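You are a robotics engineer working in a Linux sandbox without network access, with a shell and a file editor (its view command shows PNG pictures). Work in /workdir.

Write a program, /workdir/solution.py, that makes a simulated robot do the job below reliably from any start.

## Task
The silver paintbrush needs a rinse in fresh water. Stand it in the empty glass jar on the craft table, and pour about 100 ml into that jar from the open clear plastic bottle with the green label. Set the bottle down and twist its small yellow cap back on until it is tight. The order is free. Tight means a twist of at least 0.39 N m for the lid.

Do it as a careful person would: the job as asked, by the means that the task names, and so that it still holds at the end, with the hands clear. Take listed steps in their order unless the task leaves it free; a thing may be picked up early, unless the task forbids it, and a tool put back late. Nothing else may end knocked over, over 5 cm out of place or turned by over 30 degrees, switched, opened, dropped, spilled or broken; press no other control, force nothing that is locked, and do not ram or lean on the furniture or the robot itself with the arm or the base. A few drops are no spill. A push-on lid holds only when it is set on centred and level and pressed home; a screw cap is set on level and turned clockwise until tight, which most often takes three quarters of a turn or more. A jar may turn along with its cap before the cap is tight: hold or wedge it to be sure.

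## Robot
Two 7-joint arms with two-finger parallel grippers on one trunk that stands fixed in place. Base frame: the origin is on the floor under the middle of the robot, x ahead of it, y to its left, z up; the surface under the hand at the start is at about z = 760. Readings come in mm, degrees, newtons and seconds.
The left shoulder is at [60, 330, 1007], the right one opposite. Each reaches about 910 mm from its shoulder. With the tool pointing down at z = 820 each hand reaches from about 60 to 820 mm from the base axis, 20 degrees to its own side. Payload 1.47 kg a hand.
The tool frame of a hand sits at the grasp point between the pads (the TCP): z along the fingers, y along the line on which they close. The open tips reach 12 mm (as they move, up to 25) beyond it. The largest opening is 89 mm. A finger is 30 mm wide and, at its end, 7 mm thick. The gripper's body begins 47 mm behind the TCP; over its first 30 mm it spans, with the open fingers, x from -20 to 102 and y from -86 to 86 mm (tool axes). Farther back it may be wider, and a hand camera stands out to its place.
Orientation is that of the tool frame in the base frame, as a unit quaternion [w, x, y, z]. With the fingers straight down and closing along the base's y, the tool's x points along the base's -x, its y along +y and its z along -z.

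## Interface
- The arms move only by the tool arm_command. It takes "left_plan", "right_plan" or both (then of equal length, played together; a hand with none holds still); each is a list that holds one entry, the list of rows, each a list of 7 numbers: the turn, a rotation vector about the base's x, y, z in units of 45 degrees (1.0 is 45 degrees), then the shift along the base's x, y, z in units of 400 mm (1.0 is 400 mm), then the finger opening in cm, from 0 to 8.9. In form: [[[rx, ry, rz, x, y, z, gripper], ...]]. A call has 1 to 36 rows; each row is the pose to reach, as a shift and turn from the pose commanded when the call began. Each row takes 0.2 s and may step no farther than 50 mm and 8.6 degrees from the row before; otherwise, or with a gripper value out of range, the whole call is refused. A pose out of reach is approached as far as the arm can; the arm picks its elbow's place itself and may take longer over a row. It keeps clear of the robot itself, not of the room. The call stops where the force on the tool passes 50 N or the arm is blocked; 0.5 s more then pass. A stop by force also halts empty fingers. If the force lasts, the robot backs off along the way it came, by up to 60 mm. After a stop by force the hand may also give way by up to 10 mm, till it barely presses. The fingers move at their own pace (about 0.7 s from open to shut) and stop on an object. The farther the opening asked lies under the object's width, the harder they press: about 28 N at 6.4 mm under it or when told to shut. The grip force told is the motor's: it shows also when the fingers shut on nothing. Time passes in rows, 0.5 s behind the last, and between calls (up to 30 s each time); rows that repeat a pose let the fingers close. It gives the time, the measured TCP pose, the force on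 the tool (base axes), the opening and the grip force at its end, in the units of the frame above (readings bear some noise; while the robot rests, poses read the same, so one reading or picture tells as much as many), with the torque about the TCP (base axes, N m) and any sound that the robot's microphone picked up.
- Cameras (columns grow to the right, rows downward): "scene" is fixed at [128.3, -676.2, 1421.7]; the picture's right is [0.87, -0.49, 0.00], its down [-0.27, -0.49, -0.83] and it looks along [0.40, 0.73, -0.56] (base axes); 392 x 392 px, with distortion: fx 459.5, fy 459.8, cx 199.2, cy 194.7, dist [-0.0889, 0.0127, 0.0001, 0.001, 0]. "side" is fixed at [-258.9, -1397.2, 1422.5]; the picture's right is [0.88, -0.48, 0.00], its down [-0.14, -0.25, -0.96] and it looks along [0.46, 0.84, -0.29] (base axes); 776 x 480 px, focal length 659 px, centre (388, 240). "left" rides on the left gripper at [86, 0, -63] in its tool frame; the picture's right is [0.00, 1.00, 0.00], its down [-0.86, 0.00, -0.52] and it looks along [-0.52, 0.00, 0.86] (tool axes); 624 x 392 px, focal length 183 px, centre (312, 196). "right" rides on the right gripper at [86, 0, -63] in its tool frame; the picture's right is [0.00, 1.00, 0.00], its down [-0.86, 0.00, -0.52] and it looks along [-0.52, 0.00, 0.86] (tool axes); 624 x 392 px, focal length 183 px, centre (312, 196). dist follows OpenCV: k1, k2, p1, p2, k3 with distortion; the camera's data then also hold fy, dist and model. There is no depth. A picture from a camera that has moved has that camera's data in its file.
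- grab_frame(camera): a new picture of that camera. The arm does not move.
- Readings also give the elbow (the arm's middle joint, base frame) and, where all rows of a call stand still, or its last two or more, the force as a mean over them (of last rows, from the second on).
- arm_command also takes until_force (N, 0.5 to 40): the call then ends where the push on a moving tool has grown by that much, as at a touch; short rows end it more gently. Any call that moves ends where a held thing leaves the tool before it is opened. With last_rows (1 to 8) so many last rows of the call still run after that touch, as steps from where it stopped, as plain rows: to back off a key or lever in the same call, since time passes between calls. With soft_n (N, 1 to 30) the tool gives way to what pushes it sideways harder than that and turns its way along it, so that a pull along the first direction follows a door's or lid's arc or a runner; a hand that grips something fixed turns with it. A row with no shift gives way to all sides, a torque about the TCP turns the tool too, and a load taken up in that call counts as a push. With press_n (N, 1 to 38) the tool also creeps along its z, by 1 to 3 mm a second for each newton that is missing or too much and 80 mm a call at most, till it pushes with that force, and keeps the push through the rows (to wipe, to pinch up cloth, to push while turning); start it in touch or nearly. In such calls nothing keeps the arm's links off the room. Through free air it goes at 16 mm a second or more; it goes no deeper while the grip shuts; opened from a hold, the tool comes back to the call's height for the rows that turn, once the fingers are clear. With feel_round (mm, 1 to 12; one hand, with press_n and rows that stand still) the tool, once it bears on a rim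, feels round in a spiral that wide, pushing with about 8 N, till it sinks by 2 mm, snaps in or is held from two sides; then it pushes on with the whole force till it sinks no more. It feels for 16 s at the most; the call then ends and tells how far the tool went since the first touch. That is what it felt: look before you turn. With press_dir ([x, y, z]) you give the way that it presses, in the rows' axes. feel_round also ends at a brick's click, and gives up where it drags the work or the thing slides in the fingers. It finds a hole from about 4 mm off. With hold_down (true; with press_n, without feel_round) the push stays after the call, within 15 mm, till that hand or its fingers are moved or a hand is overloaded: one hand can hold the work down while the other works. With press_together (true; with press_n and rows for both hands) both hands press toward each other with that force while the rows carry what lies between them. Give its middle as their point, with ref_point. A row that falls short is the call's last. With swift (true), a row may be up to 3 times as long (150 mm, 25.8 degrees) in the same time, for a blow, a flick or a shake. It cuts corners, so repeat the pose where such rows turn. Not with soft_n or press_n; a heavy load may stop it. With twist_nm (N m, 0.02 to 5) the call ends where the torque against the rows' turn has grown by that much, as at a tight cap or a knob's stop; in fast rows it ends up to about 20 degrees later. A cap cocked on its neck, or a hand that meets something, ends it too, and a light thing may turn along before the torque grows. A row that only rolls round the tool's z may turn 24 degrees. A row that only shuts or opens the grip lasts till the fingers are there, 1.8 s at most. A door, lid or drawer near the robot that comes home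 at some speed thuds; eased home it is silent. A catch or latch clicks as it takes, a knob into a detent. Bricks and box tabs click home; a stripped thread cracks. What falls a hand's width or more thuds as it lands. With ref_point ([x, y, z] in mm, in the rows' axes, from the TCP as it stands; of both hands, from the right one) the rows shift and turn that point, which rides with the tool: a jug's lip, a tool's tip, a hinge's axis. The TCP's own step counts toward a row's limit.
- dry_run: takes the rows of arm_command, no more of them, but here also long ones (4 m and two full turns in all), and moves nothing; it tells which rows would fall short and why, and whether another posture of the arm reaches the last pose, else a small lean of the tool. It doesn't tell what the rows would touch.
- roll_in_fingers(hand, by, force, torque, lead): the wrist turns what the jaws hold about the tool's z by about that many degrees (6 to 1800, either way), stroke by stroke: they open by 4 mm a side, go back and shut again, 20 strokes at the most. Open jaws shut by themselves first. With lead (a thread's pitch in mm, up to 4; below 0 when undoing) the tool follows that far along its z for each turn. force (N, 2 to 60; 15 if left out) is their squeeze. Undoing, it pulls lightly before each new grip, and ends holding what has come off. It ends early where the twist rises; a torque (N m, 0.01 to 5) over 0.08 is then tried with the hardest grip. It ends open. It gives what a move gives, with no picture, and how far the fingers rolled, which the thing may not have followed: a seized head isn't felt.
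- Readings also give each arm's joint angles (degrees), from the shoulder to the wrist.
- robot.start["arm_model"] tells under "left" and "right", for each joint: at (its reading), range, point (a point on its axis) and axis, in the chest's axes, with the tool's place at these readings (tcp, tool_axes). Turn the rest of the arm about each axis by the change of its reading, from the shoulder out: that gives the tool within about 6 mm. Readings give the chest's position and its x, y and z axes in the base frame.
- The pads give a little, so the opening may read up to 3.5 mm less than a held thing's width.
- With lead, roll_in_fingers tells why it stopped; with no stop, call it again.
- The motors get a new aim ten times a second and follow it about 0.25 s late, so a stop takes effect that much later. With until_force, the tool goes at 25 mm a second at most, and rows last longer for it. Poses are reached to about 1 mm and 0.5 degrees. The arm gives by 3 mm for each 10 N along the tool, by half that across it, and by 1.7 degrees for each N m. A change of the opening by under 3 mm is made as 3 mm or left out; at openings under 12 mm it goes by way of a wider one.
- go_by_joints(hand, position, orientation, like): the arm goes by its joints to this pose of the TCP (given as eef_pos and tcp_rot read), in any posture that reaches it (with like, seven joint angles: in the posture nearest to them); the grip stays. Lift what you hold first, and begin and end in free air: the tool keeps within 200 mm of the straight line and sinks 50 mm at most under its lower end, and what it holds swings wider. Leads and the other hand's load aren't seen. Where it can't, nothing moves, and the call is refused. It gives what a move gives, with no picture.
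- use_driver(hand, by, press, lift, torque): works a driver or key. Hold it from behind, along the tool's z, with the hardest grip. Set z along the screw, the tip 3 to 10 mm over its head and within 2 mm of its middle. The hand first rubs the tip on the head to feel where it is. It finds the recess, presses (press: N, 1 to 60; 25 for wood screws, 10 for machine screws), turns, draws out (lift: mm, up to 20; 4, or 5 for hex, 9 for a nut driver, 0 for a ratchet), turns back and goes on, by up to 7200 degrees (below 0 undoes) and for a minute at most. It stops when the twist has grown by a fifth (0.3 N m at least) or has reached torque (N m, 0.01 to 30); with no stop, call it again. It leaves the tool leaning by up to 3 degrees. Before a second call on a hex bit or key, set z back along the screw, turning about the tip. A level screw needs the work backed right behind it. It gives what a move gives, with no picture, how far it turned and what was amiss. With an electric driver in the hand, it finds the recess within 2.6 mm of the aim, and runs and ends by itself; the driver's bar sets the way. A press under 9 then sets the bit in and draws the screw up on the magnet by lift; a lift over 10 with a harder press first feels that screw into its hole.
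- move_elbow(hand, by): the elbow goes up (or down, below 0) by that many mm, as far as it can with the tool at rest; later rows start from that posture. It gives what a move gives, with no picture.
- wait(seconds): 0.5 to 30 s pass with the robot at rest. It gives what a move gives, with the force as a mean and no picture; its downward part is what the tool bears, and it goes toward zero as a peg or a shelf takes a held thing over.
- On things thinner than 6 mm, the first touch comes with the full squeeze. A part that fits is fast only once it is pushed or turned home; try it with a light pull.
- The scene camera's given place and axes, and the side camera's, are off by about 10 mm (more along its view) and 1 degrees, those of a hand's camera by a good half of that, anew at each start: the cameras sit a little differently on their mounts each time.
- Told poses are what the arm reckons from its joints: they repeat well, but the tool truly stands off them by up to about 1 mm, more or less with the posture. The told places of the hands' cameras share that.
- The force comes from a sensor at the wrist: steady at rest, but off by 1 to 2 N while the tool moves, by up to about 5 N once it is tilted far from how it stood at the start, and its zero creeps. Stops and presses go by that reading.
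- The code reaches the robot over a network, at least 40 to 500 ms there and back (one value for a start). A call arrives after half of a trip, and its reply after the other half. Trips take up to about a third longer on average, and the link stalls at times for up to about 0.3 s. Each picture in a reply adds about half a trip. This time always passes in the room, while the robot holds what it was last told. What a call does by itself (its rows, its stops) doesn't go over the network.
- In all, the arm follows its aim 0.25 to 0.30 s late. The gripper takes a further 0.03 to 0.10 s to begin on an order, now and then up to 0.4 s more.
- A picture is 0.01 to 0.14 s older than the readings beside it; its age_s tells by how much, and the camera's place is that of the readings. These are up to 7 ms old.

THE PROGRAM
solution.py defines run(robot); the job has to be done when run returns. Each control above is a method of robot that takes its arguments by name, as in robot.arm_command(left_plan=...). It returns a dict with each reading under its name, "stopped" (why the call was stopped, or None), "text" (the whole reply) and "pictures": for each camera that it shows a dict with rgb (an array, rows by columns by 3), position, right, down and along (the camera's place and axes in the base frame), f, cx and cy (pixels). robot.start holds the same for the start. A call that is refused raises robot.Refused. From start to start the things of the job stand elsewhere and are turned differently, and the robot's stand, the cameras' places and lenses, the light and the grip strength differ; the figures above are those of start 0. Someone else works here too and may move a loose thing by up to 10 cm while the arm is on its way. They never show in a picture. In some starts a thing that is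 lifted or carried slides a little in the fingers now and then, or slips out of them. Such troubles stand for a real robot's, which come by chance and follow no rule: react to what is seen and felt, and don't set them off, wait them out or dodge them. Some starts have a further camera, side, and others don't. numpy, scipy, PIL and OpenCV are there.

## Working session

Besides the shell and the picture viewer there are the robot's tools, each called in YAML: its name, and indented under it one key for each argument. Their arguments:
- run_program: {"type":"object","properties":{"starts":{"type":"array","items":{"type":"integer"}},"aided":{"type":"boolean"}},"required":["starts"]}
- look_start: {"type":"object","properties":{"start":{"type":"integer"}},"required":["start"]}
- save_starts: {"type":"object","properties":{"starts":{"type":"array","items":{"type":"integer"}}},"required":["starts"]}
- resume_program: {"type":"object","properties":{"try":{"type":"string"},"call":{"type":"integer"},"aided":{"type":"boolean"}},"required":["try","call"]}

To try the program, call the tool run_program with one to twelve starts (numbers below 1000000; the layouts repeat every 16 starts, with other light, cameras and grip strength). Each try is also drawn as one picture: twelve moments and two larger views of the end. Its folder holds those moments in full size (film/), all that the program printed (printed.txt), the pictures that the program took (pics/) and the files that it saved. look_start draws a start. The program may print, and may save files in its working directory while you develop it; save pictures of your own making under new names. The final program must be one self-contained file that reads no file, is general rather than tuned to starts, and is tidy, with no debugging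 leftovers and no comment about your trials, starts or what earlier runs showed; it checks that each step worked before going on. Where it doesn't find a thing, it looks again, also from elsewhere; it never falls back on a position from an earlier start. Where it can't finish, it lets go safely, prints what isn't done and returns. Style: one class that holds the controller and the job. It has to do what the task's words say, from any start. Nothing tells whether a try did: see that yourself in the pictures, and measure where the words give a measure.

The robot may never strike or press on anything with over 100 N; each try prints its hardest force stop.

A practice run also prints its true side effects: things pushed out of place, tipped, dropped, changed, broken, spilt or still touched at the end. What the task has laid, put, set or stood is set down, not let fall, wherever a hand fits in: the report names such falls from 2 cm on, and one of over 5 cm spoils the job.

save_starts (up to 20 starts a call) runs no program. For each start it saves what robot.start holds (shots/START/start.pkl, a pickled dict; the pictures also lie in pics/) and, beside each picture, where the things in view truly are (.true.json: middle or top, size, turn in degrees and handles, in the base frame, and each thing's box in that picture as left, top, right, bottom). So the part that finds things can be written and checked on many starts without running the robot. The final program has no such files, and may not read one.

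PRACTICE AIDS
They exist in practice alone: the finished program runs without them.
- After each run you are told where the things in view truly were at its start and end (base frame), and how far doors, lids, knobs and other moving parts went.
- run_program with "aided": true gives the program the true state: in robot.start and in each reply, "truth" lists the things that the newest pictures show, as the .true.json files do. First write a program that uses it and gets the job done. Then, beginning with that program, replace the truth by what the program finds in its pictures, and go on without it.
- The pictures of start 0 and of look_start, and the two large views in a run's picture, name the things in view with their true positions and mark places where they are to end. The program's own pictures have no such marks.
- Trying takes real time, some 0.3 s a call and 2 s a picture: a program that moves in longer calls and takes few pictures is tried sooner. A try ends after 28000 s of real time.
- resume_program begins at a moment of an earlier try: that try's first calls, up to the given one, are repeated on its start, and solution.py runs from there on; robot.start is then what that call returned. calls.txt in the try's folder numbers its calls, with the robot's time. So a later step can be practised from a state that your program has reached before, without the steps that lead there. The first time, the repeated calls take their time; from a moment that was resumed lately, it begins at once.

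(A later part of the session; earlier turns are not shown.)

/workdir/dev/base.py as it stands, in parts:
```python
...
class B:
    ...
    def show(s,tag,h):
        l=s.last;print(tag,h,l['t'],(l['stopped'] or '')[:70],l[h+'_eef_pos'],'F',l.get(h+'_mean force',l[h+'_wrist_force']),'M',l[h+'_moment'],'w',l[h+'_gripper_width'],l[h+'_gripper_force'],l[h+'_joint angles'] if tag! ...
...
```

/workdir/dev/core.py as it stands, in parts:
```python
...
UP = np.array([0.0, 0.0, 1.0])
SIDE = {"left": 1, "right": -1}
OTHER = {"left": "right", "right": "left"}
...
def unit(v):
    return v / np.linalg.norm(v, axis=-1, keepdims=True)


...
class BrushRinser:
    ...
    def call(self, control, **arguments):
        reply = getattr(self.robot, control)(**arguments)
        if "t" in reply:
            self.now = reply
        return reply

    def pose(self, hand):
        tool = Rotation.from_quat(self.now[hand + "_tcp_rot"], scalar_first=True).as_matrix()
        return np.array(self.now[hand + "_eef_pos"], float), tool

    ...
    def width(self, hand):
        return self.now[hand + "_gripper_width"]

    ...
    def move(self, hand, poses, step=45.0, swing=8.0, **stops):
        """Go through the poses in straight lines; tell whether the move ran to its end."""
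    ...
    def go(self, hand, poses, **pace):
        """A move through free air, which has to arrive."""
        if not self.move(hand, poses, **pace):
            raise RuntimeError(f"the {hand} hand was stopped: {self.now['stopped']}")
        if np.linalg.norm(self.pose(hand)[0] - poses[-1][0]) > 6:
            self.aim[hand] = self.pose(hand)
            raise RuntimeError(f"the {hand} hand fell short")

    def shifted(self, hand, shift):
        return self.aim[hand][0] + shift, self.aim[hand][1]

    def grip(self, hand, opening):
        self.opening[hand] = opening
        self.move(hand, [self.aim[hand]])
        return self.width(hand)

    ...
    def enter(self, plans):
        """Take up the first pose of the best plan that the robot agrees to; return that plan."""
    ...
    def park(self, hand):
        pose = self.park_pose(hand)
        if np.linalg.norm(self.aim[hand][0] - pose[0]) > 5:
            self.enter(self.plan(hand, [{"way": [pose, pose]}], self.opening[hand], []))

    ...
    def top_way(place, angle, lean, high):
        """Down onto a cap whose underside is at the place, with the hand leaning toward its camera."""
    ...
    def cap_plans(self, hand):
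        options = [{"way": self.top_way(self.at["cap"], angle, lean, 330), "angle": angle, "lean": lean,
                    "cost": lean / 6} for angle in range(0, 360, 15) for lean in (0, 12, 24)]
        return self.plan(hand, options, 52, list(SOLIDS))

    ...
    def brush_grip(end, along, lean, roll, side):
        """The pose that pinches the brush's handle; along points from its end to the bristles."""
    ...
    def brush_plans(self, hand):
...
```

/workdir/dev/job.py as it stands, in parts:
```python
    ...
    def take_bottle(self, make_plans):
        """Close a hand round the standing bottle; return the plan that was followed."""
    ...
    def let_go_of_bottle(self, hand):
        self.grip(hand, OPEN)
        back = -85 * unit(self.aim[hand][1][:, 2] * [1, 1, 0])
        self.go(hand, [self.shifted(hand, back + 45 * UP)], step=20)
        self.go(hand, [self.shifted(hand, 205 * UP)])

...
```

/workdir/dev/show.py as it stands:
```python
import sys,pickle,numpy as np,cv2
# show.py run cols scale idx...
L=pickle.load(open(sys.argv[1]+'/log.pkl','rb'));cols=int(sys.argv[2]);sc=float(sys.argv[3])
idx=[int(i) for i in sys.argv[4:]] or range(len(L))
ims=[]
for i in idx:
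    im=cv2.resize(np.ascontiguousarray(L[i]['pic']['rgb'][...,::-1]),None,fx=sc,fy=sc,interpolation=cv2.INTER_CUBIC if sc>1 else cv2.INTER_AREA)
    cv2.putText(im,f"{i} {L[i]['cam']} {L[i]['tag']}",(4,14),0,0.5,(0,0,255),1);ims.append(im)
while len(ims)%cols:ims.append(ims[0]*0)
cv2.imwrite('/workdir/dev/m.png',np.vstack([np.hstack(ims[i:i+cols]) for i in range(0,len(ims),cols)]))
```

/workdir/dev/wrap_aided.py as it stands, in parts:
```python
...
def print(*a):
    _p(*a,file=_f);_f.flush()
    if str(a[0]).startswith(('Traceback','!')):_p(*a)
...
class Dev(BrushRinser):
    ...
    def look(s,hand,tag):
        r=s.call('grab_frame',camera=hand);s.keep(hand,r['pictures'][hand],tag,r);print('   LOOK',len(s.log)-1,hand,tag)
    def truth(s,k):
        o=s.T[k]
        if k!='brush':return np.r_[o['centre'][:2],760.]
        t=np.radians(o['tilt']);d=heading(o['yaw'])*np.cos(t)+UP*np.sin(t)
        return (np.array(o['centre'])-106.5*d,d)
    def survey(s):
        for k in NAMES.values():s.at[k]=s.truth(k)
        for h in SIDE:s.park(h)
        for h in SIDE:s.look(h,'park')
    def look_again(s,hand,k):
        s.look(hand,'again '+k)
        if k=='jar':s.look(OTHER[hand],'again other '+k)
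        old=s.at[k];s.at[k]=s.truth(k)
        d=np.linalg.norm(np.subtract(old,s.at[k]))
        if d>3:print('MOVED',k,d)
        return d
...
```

```bash
cd /workdir; for i in 0 1; do echo == $i; grep -E 'REL|MOVED|left the' runs/008_start$i/out.txt | cut -c1-130; done; for i in 2 3 4 5 6 7; do echo == $i; grep -E 'REL.*(grip|wait)|MOVED' runs/008_start$i/out.txt | cut -c1-130; done
```

```text
== 0
REL bottle grip 22.5 z 842.4 [-2.2  4.4 23.6] tilt 0 yaw -76.0 w 58.8 27.3 F [-0.4, -1.1, -0.8]
REL bottle up 23.6 z 861.3 [-2.2  4.4 23.7] tilt 0 yaw -76.0 w 58.8 27.2 F [-0.6, -1.0, -3.8]
REL bottle up 24.7 z 881.6 [-2.2  4.5 24.4] tilt 0 yaw -76.0 w 58.8 27.5 F [-0.5, -0.9, -3.9]
REL bottle up 25.8 z 901.8 [-1.4  4.9 24.2] tilt 0 yaw -76.0 w 58.8 27.6 F [-0.3, -1.0, -3.9]
REL bottle up 26.9 z 922.4 [-1.6  3.9 23.6] tilt 0 yaw -76.0 w 58.8 27.6 F [-0.4, -1.0, -4.4]
REL bottle up 28.0 z 941.5 [-2.1  4.6 24.5] tilt 0 yaw -76.0 w 58.8 27.2 F [-0.2, -0.8, -3.9]
REL bottle up 29.2 z 961.6 [-1.4  3.8 24.4] tilt 0 yaw -76.0 w 58.8 27.2 F [-0.3, -0.9, -4.0]
REL bottle side 30.4 z 961.6 [-2.   4.2 24.4] tilt 0 yaw -76.0 w 58.8 27.9 F [-0.4, -0.5, -3.8]
REL bottle side 31.9 z 961.2 [-1.8  4.2 23.8] tilt 0 yaw -76.0 w 58.8 27.8 F [-0.3, -1.1, -3.5]
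REL bottle side 33.5 z 962.3 [-2.3  3.8 23.7] tilt 0 yaw -76.0 w 58.8 27.6 F [-0.4, -0.8, -3.9]
REL bottle side 35.0 z 961.5 [-1.7  4.4 23.5] tilt 0 yaw -76.0 w 58.8 27.4 F [-0.5, -0.7, -3.8]
REL bottle side 36.5 z 961.9 [-2.3  4.3 23.1] tilt 0 yaw -76.0 w 58.8 27.7 F [-0.7, -1.0, -3.7]
REL bottle side 38.0 z 961.3 [-1.8  4.3 23.7] tilt 0 yaw -76.0 w 58.8 27.1 F [-0.6, -1.4, -3.9]
REL bottle wait 43.7 z 961.6 [-1.8  3.7 24.4] tilt 0 yaw -76.0 w 58.8 28.3 F [-0.6, -1.4, -3.8]
REL bottle down 49.4 z 842.6 [-1.3  4.2 24.4] tilt 0 yaw -76.0 w 58.8 27.1 F [-0.9, -0.4, -2.1]
REL cap grip 67.9 z 786.9 [  0.2   0.4 -19.9] tilt 0 yaw -90.0 w 31.2 27.5 F [-0.3, -0.3, 0.8]
REL cap up 69.0 z 806.8 [  0.5   0.4 -19.8] tilt 0 yaw -90.0 w 31.2 27.9 F [-0.4, -0.2, -0.4]
REL cap up 70.1 z 827.0 [  0.5   0.  -20. ] tilt 0 yaw -90.0 w 31.2 28.4 F [-0.4, -0.3, 0.0]
REL cap up 71.2 z 847.1 [ -0.1   0.1 -20.1] tilt 0 yaw -90.0 w 31.2 28.2 F [-0.3, 0.1, 0.0]
REL cap up 72.3 z 867.2 [  0.2   0.3 -20.2] tilt 0 yaw -90.0 w 31.2 27.7 F [-0.4, -0.4, 0.5]
REL cap up 73.4 z 886.7 [  0.1   0.  -19.7] tilt 0 yaw -90.0 w 31.2 27.7 F [-0.2, -0.1, 0.0]
REL cap up 74.5 z 906.9 [  0.1   0.3 -19.9] tilt 0 yaw -90.0 w 31.2 27.6 F [-0.3, -0.6, -0.2]
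REL cap side 76.0 z 907.0 [  0.1   0.5 -20. ] tilt 0 yaw -90.0 w 31.2 27.9 F [-0.1, -0.3, 0.5]
REL cap side 77.5 z 906.4 [  0.3   0.1 -20.4] tilt 0 yaw -90.0 w 31.2 27.9 F [-0.9, 0.0, 0.0]
REL cap side 79.0 z 906.4 [  0.6   0.2 -20.4] tilt 0 yaw -90.0 w 31.2 28.0 F [-0.5, -0.2, 0.0]
REL cap side 80.5 z 907.0 [  0.5   0.5 -20. ] tilt 0 yaw -90.0 w 31.2 27.3 F [-0.2, -0.1, -0.3]
REL cap side 82.0 z 906.9 [  0.3  -0.2 -19.9] tilt 0 yaw -90.0 w 31.2 28.0 F [0.1, -0.4, -0.1]
REL cap side 83.5 z 906.5 [  0.1   0.2 -20.5] tilt 0 yaw -90.0 w 31.2 28.2 F [-0.5, 0.0, 0.5]
REL cap wait 89.2 z 906.5 [  0.    0.1 -20.5] tilt 0 yaw -90.0 w 31.2 27.7 F [0.0, 0.1, 0.1]
REL cap down 94.8 z 786.7 [  0.4   0.  -19.7] tilt 0 yaw -90.0 w 31.2 27.6 F [0.1, 0.1, 0.6]
REL cap grip 108.5 z 787.0 [  0.2   0.2 -20. ] tilt 0 yaw -90.0 w 31.2 27.7 F [-0.2, -0.1, 0.3]
REL cap up 109.6 z 807.2 [  0.4  -0.2 -20.2] tilt 0 yaw -90.0 w 31.2 27.7 F [-0.3, -0.2, 0.5]
REL cap up 110.7 z 826.5 [ -0.2   0.  -19.5] tilt 0 yaw -90.0 w 31.2 27.8 F [-0.2, -0.2, -0.3]
REL cap up 111.8 z 846.5 [  0.1  -0.1 -20.5] tilt 0 yaw -90.0 w 31.2 27.3 F [0.1, -0.2, -0.1]
REL cap up 112.8 z 866.7 [  0.   -0.1 -19.7] tilt 0 yaw -92.0 w 30.8 27.4 F [-0.4, -0.4, -0.2]
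REL cap up 113.9 z 886.8 [ -0.2  -0.1 -19.8] tilt 0 yaw -93.0 w 30.8 27.1 F [-0.2, -0.1, 0.1]
REL cap up 115.0 z 907.3 [  0.1   0.3 -20.3] tilt 0 yaw -92.0 w 30.8 27.4 F [-0.3, -0.1, 0.1]
71 arm l 116.5 [350.2, 129.8, 907.1] F [-0.4, -0.6, 0.8] w 0.0 stopped in row 4 (left hand): the held thing left the tool; the com
RuntimeError: the left hand was stopped: stopped in row 4 (left hand): the held thing left the tool; the commanded pose is now the
== 1
REL bottle grip 24.5 z 842.7 [-4.4 -1.1 23.3] tilt 0 yaw -122.0 w 58.7 27.3 F [-0.9, 0.4, 2.5]
REL bottle up 25.7 z 861.0 [-4.  -1.5 24. ] tilt 0 yaw -122.0 w 58.7 27.5 F [-0.3, 0.0, -4.5]
REL bottle up 27.6 z 884.0 [ -6.2  -1.1 -16. ] tilt 4 yaw -120.0 w 59.3 24.4 F [0.6, 0.6, 2.0]
REL bottle up 29.0 z 901.6 [ -5.7  -1.4 -16.6] tilt 4 yaw -120.0 w 59.3 23.7 F [-0.4, -0.2, -4.5]
REL bottle up 30.1 z 921.4 [ -5.5  -1.3 -16.4] tilt 4 yaw -120.0 w 59.3 24.0 F [0.0, 0.0, -4.7]
REL bottle up 31.3 z 941.5 [ -6.1  -1.8 -16.5] tilt 4 yaw -120.0 w 59.3 24.3 F [-0.6, 0.1, -4.2]
REL bottle up 32.7 z 961.7 [ -5.7  -1.4 -15.7] tilt 4 yaw -120.0 w 59.3 23.8 F [-0.5, 0.1, -4.7]
REL bottle side 34.3 z 962.0 [ -6.3  -1.5 -16. ] tilt 4 yaw -120.0 w 59.3 24.2 F [-0.4, -0.5, -4.1]
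REL bottle side 35.9 z 961.7 [ -6.2  -1.3 -16.7] tilt 4 yaw -120.0 w 59.3 24.2 F [0.1, -0.1, -4.5]
REL bottle side 37.4 z 962.3 [ -6.5  -1.1 -16.3] tilt 4 yaw -120.0 w 59.3 24.1 F [-0.4, -0.3, -4.1]
REL bottle side 39.0 z 962.1 [ -5.8  -1.7 -16.1] tilt 4 yaw -120.0 w 59.3 23.9 F [0.0, 0.5, -4.6]
REL bottle side 40.6 z 961.6 [ -6.4  -1.7 -15.6] tilt 4 yaw -120.0 w 59.3 24.1 F [-0.4, -0.2, -4.3]
REL bottle side 42.1 z 961.9 [ -6.4  -1.1 -15.9] tilt 4 yaw -120.0 w 59.3 24.3 F [-0.6, -0.4, -4.0]
REL bottle wait 48.0 z 961.8 [ -6.4  -1.6 -15.8] tilt 4 yaw -120.0 w 59.3 24.1 F [-0.4, -0.1, -4.1]
REL bottle down 52.5 z 883.4 [ -6.6  -1.4 -16.4] tilt 2 yaw -120.0 w 58.7 23.5 F [-0.5, -0.2, -4.3]
REL cap grip 72.3 z 786.8 [  0.2  -0.3 -19.8] tilt 0 yaw -90.0 w 31.5 27.9 F [0.0, -0.1, 0.2]
REL cap up 73.6 z 807.1 [ -0.4   0.  -20.1] tilt 0 yaw -90.0 w 31.5 28.3 F [0.1, -0.4, -0.1]
REL cap up 74.8 z 827.1 [ -0.4   0.2 -20.1] tilt 0 yaw -90.0 w 31.5 27.3 F [0.2, -0.2, -0.2]
REL cap up 76.0 z 846.9 [ -0.3   0.4 -19.9] tilt 0 yaw -90.0 w 31.5 27.8 F [0.4, 0.0, -0.3]
REL cap up 77.1 z 866.7 [  0.2  -0.1 -20.7] tilt 0 yaw -90.0 w 31.5 28.2 F [0.0, -0.1, -0.1]
REL cap up 78.3 z 886.4 [  0.4   0.  -20.4] tilt 0 yaw -90.0 w 31.5 27.8 F [-0.1, -0.1, -0.3]
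REL cap up 79.5 z 907.0 [ -0.7  -0.3 -20. ] tilt 0 yaw -90.0 w 31.5 27.7 F [0.1, -0.3, -0.1]
REL cap side 81.1 z 907.0 [  0.3   0.  -20. ] tilt 0 yaw -90.0 w 31.5 28.1 F [0.3, -0.1, -0.2]
REL cap side 82.7 z 907.1 [  0.3  -0.1 -20.1] tilt 0 yaw -90.0 w 31.5 28.0 F [0.0, 0.2, 0.0]
REL cap side 84.3 z 906.6 [  0.2   0.3 -20.6] tilt 0 yaw -90.0 w 31.5 27.4 F [-0.1, -0.2, -0.1]
REL cap side 85.9 z 907.0 [  0.4  -0.6 -20. ] tilt 0 yaw -90.0 w 31.5 28.3 F [0.2, -0.1, 0.0]
REL cap side 87.5 z 906.9 [ -0.5   0.2 -19.9] tilt 0 yaw -90.0 w 31.5 27.8 F [0.1, -0.3, -0.1]
REL cap side 89.1 z 906.8 [  0.2   0.5 -20.8] tilt 0 yaw -90.0 w 31.5 28.1 F [0.2, 0.2, -0.2]
REL cap wait 94.9 z 906.9 [  0.1   0.1 -19.9] tilt 0 yaw -90.0 w 31.5 27.5 F [0.1, 0.0, -0.2]
REL cap down 100.7 z 787.2 [ -0.1   0.  -20.2] tilt 0 yaw -90.0 w 31.5 28.1 F [0.4, -0.4, 0.2]
REL cap grip 115.4 z 786.8 [  0.5  -0.1 -19.8] tilt 0 yaw -90.0 w 31.5 28.2 F [0.1, 0.0, -0.1]
REL cap up 116.6 z 807.5 [  0.2   0.2 -20.5] tilt 0 yaw -90.0 w 31.5 28.1 F [-0.1, -0.1, 0.2]
REL cap up 117.8 z 826.4 [  0.4   0.3 -20.4] tilt 0 yaw -90.0 w 31.5 27.7 F [0.0, 0.0, -0.2]
REL cap up 119.0 z 846.4 [ -0.3  -0.2 -20.4] tilt 0 yaw -90.0 w 31.5 27.9 F [0.2, 0.2, -0.3]
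REL cap up 120.1 z 867.0 [  0.3   0.1 -20. ] tilt 0 yaw -90.0 w 31.5 28.5 F [0.2, 0.0, -0.2]
REL cap up 121.3 z 886.5 [  0.2  -0.1 -20.5] tilt 0 yaw -90.0 w 31.5 28.2 F [0.0, 0.0, -0.2]
REL cap up 122.5 z 907.0 [  0.2  -0.1 -20. ] tilt 0 yaw -90.0 w 31.5 28.0 F [0.2, 0.1, -0.5]
REL cap side 124.0 z 906.8 [  0.5  -0.1 -19.8] tilt 0 yaw -90.0 w 31.5 28.2 F [0.1, -0.1, -0.2]
REL cap side 125.6 z 907.1 [ -0.2   0.2 -20.1] tilt 0 yaw -90.0 w 31.5 27.5 F [-0.3, 0.2, 0.6]
REL cap side 127.2 z 906.5 [  0.2   0.8 -20.5] tilt 0 yaw -90.0 w 31.5 27.7 F [-0.1, -0.4, -0.4]
REL cap side 128.8 z 906.4 [ -0.1  -0.1 -20.4] tilt 0 yaw -90.0 w 31.5 27.8 F [0.0, 0.1, -0.1]
REL cap side 130.4 z 906.8 [ -0.1   0.7 -19.8] tilt 0 yaw -90.0 w 31.5 27.4 F [0.1, 0.0, 0.2]
REL cap side 132.0 z 906.6 [ -0.1   0.6 -19.6] tilt 0 yaw -90.0 w 31.5 27.6 F [0.0, 0.0, -0.2]
REL cap wait 137.7 z 906.6 [ -0.3   0.3 -19.6] tilt 0 yaw -90.0 w 31.5 28.4 F [0.0, -0.1, -0.2]
REL cap down 143.5 z 786.6 [  0.3  -0.1 -19.6] tilt 0 yaw -90.0 w 31.5 27.4 F [0.0, -0.1, 0.2]
REL brush grip 168.9 z 787.2 [ 0.2 50.4 -9.2] tilt 11 yaw 90.0 w 8.7 28.1 F [0.0, -0.3, 0.1]
REL brush up 170.4 z 806.9 [-0.2 51.2 -9.9] tilt 11 yaw 90.0 w 8.7 27.3 F [-0.2, -0.1, -0.1]
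REL brush up 171.6 z 827.6 [ 0.1 50.7 -9.6] tilt 11 yaw 90.0 w 8.7 27.6 F [-0.2, -0.2, 0.0]
REL brush up 172.9 z 846.8 [-0.1 50.9 -9.8] tilt 11 yaw 90.0 w 8.7 27.9 F [0.1, 0.0, -0.3]
REL brush up 174.1 z 867.1 [  0.1  50.9 -10.1] tilt 11 yaw 90.0 w 8.7 27.2 F [0.0, -0.1, -0.3]
REL brush up 175.2 z 886.9 [ 0.2 50.6 -8.9] tilt 11 yaw 90.0 w 8.7 27.7 F [-0.3, -0.2, -0.2]
REL brush up 176.4 z 907.8 [-0.1 51.3 -9.8] tilt 11 yaw 90.0 w 8.7 27.5 F [-0.1, 0.2, 0.2]
REL brush side 178.0 z 906.6 [ 0.2 51.2 -9.6] tilt 11 yaw 90.0 w 8.7 27.5 F [-0.1, 0.1, 0.1]
REL brush side 179.6 z 906.6 [ 0.1 51.1 -9.6] tilt 11 yaw 90.0 w 8.7 27.9 F [-0.2, 0.0, 0.0]
REL brush side 181.2 z 906.9 [ 0.2 51.4 -9.9] tilt 11 yaw 90.0 w 8.7 27.9 F [-0.1, -0.1, -0.3]
REL brush side 182.7 z 906.7 [ 0.  51.  -9.7] tilt 11 yaw 90.0 w 8.7 28.1 F [0.0, 0.1, -0.4]
REL brush side 184.3 z 907.1 [ 0.5 51.1 -9.1] tilt 12 yaw 90.0 w 8.7 28.2 F [-0.1, -0.2, -0.2]
REL brush side 185.9 z 906.5 [ 0.2 50.5 -9.5] tilt 11 yaw 90.0 w 8.7 28.0 F [-0.1, 0.0, 0.0]
REL brush wait 191.6 z 906.7 [ 0.1 50.9 -9.7] tilt 12 yaw 90.0 w 8.7 28.1 F [0.0, 0.2, 0.1]
REL brush down 197.4 z 787.1 [-0.1 50.8 -9.1] tilt 12 yaw 90.0 w 8.7 27.9 F [-0.2, -0.2, 0.0]
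== 2
REL bottle grip 21.3 z 842.0 [ 2.4 -3.3 24. ] tilt 0 yaw -143.0 w 60.1 27.8 F [0.1, 0.0, -0.1]
REL bottle wait 42.3 z 961.6 [ 2.9 -4.3 24.4] tilt 0 yaw -143.0 w 60.1 28.0 F [0.1, 0.2, -3.8]
REL cap grip 69.2 z 786.8 [  0.3  -0.1 -19.8] tilt 0 yaw -90.0 w 31.7 28.0 F [-0.3, -0.4, -0.1]
REL cap wait 90.3 z 906.6 [ -0.2   0.1 -19.6] tilt 0 yaw -90.0 w 31.7 27.6 F [-0.1, 0.0, -0.2]
REL cap grip 109.2 z 787.1 [  0.3  -0.2 -20.1] tilt 0 yaw -90.0 w 31.7 27.7 F [-0.3, 0.1, 0.1]
REL cap wait 130.2 z 906.7 [  0.2   0.3 -20.7] tilt 0 yaw -90.0 w 31.7 28.0 F [-0.1, 0.2, 0.0]
REL brush grip 163.4 z 786.6 [ 0.3 51.6 -8.6] tilt 11 yaw 90.0 w 8.9 27.5 F [0.3, -0.1, 0.3]
REL brush wait 184.8 z 906.9 [-0.2 50.9 -8.9] tilt 11 yaw 90.0 w 8.9 28.0 F [0.0, 0.0, -0.1]
== 3
REL bottle grip 22.9 z 842.5 [ 1.8  3.5 23.5] tilt 0 yaw -107.0 w 58.9 27.6 F [-0.6, -0.6, -0.5]
REL bottle wait 44.6 z 962.2 [ 2.   4.3 23.8] tilt 0 yaw -107.0 w 58.9 27.3 F [-0.3, -0.5, -4.1]
REL cap grip 70.0 z 787.2 [  0.4   0.3 -20.2] tilt 0 yaw -90.0 w 31.2 28.1 F [-0.2, -0.2, 0.2]
REL cap wait 91.8 z 906.7 [  0.    0.2 -20.7] tilt 0 yaw -90.0 w 31.2 27.7 F [-0.2, 0.2, 0.3]
REL cap grip 111.1 z 786.8 [  0.1   0.1 -20.8] tilt 0 yaw -90.0 w 31.2 27.5 F [-0.2, 0.2, 0.4]
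REL cap wait 132.7 z 906.5 [ -0.1   0.3 -20.5] tilt 0 yaw -90.0 w 31.2 27.9 F [-0.2, 0.1, 0.1]
REL brush grip 166.8 z 787.0 [ -0.9  50.2 -10. ] tilt 10 yaw 90.0 w 8.8 27.9 F [0.5, -0.3, 0.1]
REL brush wait 188.9 z 906.7 [ 0.2 50.9 -9.7] tilt 10 yaw 90.0 w 8.8 27.7 F [0.4, -0.2, -0.3]
== 4
REL bottle grip 24.9 z 842.2 [ 3.3  3.5 23.8] tilt 0 yaw -51.0 w 60.0 27.9 F [0.0, 0.6, -0.4]
REL bottle wait 46.2 z 962.3 [ 3.6  3.2 24.7] tilt 0 yaw -51.0 w 60.0 27.2 F [0.2, 0.5, -3.6]
REL cap grip 74.4 z 789.2 [ -4.2  -2.5 -22.2] tilt 0 yaw -90.0 w 31.7 28.0 F [-0.1, -0.1, 0.1]
REL cap wait 95.0 z 909.5 [ -4.5  -2.4 -22.5] tilt 1 yaw -90.0 w 31.7 28.0 F [0.0, 0.0, 0.0]
REL cap grip 113.7 z 789.0 [ -4.7  -2.2 -22. ] tilt 0 yaw -90.0 w 31.7 27.9 F [-0.4, -0.4, 0.2]
REL cap wait 134.5 z 909.2 [ -4.3  -2.6 -22.2] tilt 0 yaw -90.0 w 31.7 27.9 F [-0.4, -0.3, 0.1]
REL brush grip 165.6 z 786.9 [ 0.4 50.5 -9.9] tilt 10 yaw 90.0 w 8.9 27.7 F [-0.3, 0.5, 0.3]
REL brush wait 186.9 z 906.9 [ 0.1 51.6 -9.9] tilt 10 yaw 90.0 w 8.9 28.5 F [-0.4, 0.6, -0.1]
== 5
REL bottle grip 27.2 z 842.2 [ 2.7 -3.3 23.8] tilt 0 yaw -74.0 w 60.4 27.2 F [-4.4, 1.1, -2.3]
REL bottle wait 50.0 z 962.1 [ 2.7 -3.3 24.9] tilt 0 yaw -74.0 w 60.4 27.4 F [-4.9, 0.8, -6.5]
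REL cap grip 79.8 z 786.8 [ -0.1  -0.1 -20.8] tilt 0 yaw -90.0 w 31.2 28.1 F [0.1, 0.4, 0.2]
REL cap wait 102.6 z 906.7 [  0.3   0.  -20.7] tilt 0 yaw -90.0 w 31.2 28.2 F [0.0, 0.7, 0.2]
REL cap grip 123.0 z 787.1 [ -0.3  -0.3 -20.1] tilt 0 yaw -90.0 w 31.2 27.8 F [-0.1, 0.6, 0.4]
REL cap wait 146.0 z 906.8 [ -0.2   0.  -20.8] tilt 0 yaw -90.0 w 31.2 28.1 F [-0.1, 0.6, 0.0]
REL brush grip 177.9 z 786.4 [ 0.2 50.9 -9.4] tilt 11 yaw 90.0 w 8.7 28.4 F [-0.2, 0.7, -0.2]
REL brush wait 201.2 z 907.0 [-0.3 51.8 -9. ] tilt 11 yaw 90.0 w 8.7 28.0 F [-0.2, 0.7, -0.3]
== 6
REL bottle grip 24.9 z 842.3 [ 4.3  2.3 23.7] tilt 0 yaw -48.0 w 59.2 28.0 F [-0.1, -0.2, -0.1]
REL bottle wait 46.4 z 962.2 [ 4.2  2.2 24.8] tilt 0 yaw -48.0 w 59.2 27.6 F [0.1, 0.1, -3.5]
REL cap grip 73.6 z 786.9 [  0.4   0.1 -19.9] tilt 0 yaw -90.0 w 31.3 28.3 F [0.1, -0.2, 0.1]
REL cap wait 95.1 z 906.5 [  0.    0.1 -20.5] tilt 0 yaw -90.0 w 31.3 28.3 F [0.2, -0.2, 0.2]
REL cap grip 114.1 z 786.8 [ -0.5   0.  -19.8] tilt 0 yaw -90.0 w 31.3 27.9 F [0.0, -0.6, 0.1]
REL cap wait 135.6 z 906.3 [ -0.1   0.  -20.3] tilt 0 yaw -90.0 w 31.3 28.1 F [0.0, -0.3, 0.3]
REL brush grip 168.7 z 786.8 [ 0.2 50.5 -8.8] tilt 8 yaw 90.0 w 8.7 27.7 F [-0.2, -0.1, 0.0]
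REL brush wait 190.4 z 907.1 [ 0.2 49.9 -9.1] tilt 8 yaw 90.0 w 8.7 27.9 F [-0.4, 0.2, -0.6]
== 7
REL bottle grip 23.7 z 841.8 [-3.7  3.5 24.2] tilt 0 yaw 94.0 w 59.2 26.9 F [1.9, -0.1, 0.5]
REL bottle wait 46.3 z 961.7 [-3.6  3.7 24.3] tilt 0 yaw 94.0 w 59.2 26.2 F [1.7, -0.6, -2.8]
REL cap grip 73.5 z 786.7 [  0.   -0.3 -19.7] tilt 0 yaw -90.0 w 31.6 27.1 F [0.2, 0.3, 0.3]
REL cap wait 96.3 z 906.6 [ -0.5  -0.1 -20.6] tilt 0 yaw -90.0 w 31.6 27.0 F [0.3, 0.0, -0.1]
REL cap grip 116.6 z 786.6 [ -0.1  -0.4 -19.6] tilt 0 yaw -90.0 w 31.6 27.6 F [0.0, 0.1, 0.2]
REL cap wait 139.3 z 906.5 [  0.4  -0.2 -20.5] tilt 0 yaw -90.0 w 31.6 27.7 F [0.2, 0.4, -0.3]
REL brush grip 171.6 z 786.7 [ 0.3 50.8 -9.7] tilt 9 yaw 90.0 w 8.8 27.7 F [0.3, -0.2, -0.4]
REL brush wait 194.9 z 906.8 [ 0.  50.9 -8.8] tilt 9 yaw 90.0 w 8.8 27.8 F [0.1, -0.1, 0.0]
```

```bash
cd /workdir; tail -14 runs/008_start0/out.txt | head -5 | cut -c1-300; grep ' T cap' runs/008_start0/out.txt | tail -3; ls runs/008_start0/film; grep -B3 -A3 'REL bottle up 27.6' runs/008_start1/out.txt | cut -c1-250
```

```text
Traceback (most recent call last):
  File "solution.py", line 729, in run
    try:j.run()
        ~~~~~^^
  File "solution.py", line 719, in run
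      T cap [350.0, 70.0, 867.0] yaw -93.0 tilt 0
00_0s.png
01_11s.png
02_18s.png
03_29s.png
04_44s.png
05_57s.png
06_64s.png
07_74s.png
08_89s.png
09_100s.png
10_107s.png
11_117s.png
REL bottle up 25.7 z 861.0 [-4.  -1.5 24. ] tilt 0 yaw -122.0 w 58.7 27.5 F [-0.3, 0.0, -4.5]
15 arm l 27.6 [502.2, -52.9, 884.0] F [0.6, 0.6, 2.0] w 59.3   
      T bottle [496.0, -54.0, 868.0] yaw -120.0 tilt 4
REL bottle up 27.6 z 884.0 [ -6.2  -1.1 -16. ] tilt 4 yaw -120.0 w 59.3 24.4 F [0.6, 0.6, 2.0]
16 arm l 29.0 [501.7, -52.6, 901.6] F [-0.4, -0.2, -4.5] w 59.3   
      T bottle [496.0, -54.0, 885.0] yaw -120.0 tilt 4
REL bottle up 29.0 z 901.6 [ -5.7  -1.4 -16.6] tilt 4 yaw -120.0 w 59.3 23.7 F [-0.4, -0.2, -4.5]
```

View /workdir/runs/008_start0/film.png

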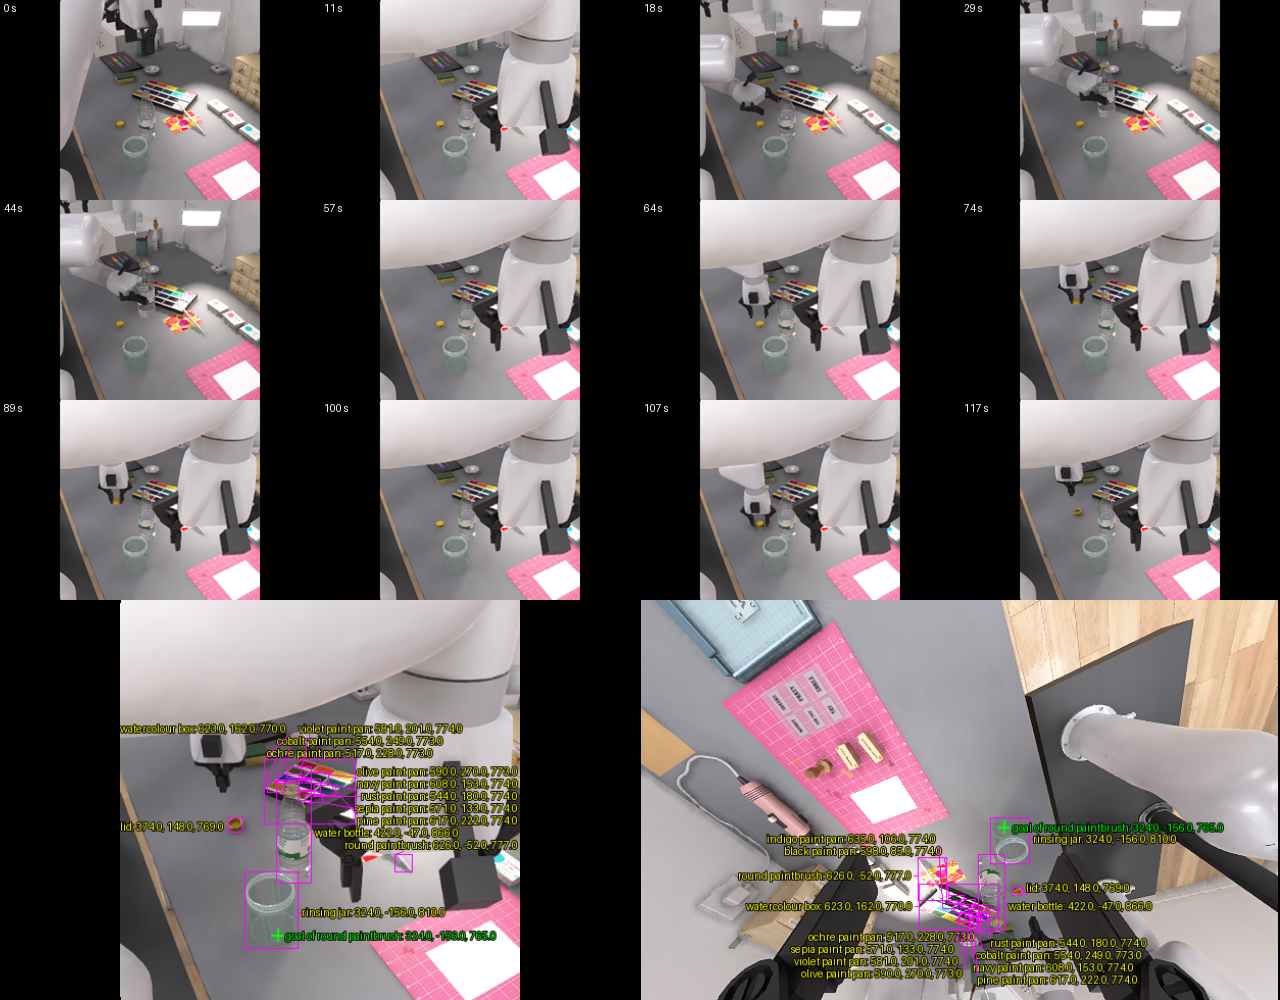

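```bash
cd /workdir/dev
cat > wrap_slide.py <<'E'

class Slide(Dev):
    def rel(s,h,k,tag):
        p,R=s.pose(h);o=s.T[k];d=np.array(o['centre'])-p
        cur=np.r_[d,o['tilt'],(o['yaw'] if k!='bottle' else 0)*0.7]
        if tag!='grip' and np.abs(cur-s.prev).max()>2.2 or s.now['stopped'] and tag!='down':
            print('EVENT',k,s.rep,tag,'t',round(s.now['t']-s.t0,1),'z',round(p[2]-s.z0),(R.T@(d-s.prev[:3])).round(1),'tilt',o['tilt'],'yaw',o['yaw'],'w',s.width(h),s.now[h+'_gripper_force'],'F',s.now[h+'_wrist_force'],o['centre'])
            if k=='bottle':s.look(h,'slid');s.look(OTHER[h],'slid')
        s.prev=cur
    def shuffle(s,h,k,rep):
        s.rep=rep;hold=s.aim[h];s.t0=s.now['t'];s.z0=hold[0][2];s.rel(h,k,'grip');print('CARRY',k,rep)
        d=unit((np.array([400.,200*SIDE[h],0])-hold[0])*[1,1,0]) if k!='cap' else unit((s.at['cap']-s.at['bottle']))
        n=8 if k!='bottle' else 5
        for tag,v in [('up',30*UP)]*n+[('side',40*d)]*3+[('side',-40*d)]*3+[('lower',-30*UP)]*(n-2):
            s.move(h,[s.shifted(h,v)],step=15.1);s.rel(h,k,tag)
            if s.width(h)<2:
                s.call('wait',seconds=3);print('EVENT fell',s.T[k]);return False
        s.move(h,[hold],step=5,until_force=4);s.rel(h,k,'down');return True
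    def run(s):
        s.survey()
        for rep in range(4):
            h=s.take_bottle(s.pour_plans)['hand']
            s.shuffle(h,'bottle',rep);s.let_go_of_bottle(h)
        s.park(h)
        for rep in range(4):
          for _ in range(3):
            plan=s.enter([p for h in SIDE for p in s.cap_plans(h) if rep==0 or h==hh]);hh=h=plan['hand']
            s.look_again(h,'cap');s.grip(h,52)
            w=s.top_way(s.at['cap'],plan['angle'],plan['lean'],330);s.go(h,w[1:2],step=30)
            if s.look_again(h,'cap')<3:break
            s.go(h,w[:1])
          s.move(h,w[2:],step=5,until_force=6);s.grip(h,0)
          if s.shuffle(h,'cap',rep):s.grip(h,52);s.go(h,[w[1],w[0]])
          else:s.grip(h,52);s.look(h,'cap fell');s.go(h,[w[0]]);s.at['cap']=s.truth('cap')
        s.grip(h,89);s.park(h)
        plans=s.brush_plans('right') or s.brush_plans('left');plan=s.enter(plans);h=plan['hand'];w=plan['way']
        for rep in range(4):
            s.look_again(h,'brush');s.grip(h,30);s.go(h,w[1:3],step=30)
            if s.look_again(h,'brush')>8:break
            s.move(h,[s.brush_grip(*s.at['brush'],*plan['grip'])],step=5,until_force=6);s.grip(h,0)
            if not s.shuffle(h,'brush',rep):s.grip(h,60);s.look(h,'brush fell');break
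            s.grip(h,30);s.go(h,w[2:3])
def run(robot):
    j=Slide(robot)
    try:j.run()
    except Exception:print(traceback.format_exc())
    pickle.dump(j.log,open('log.pkl','wb'))
E
cat core.py job.py wrap_aided.py wrap_slide.py > ../solution.py
```

```text
(no output)
```

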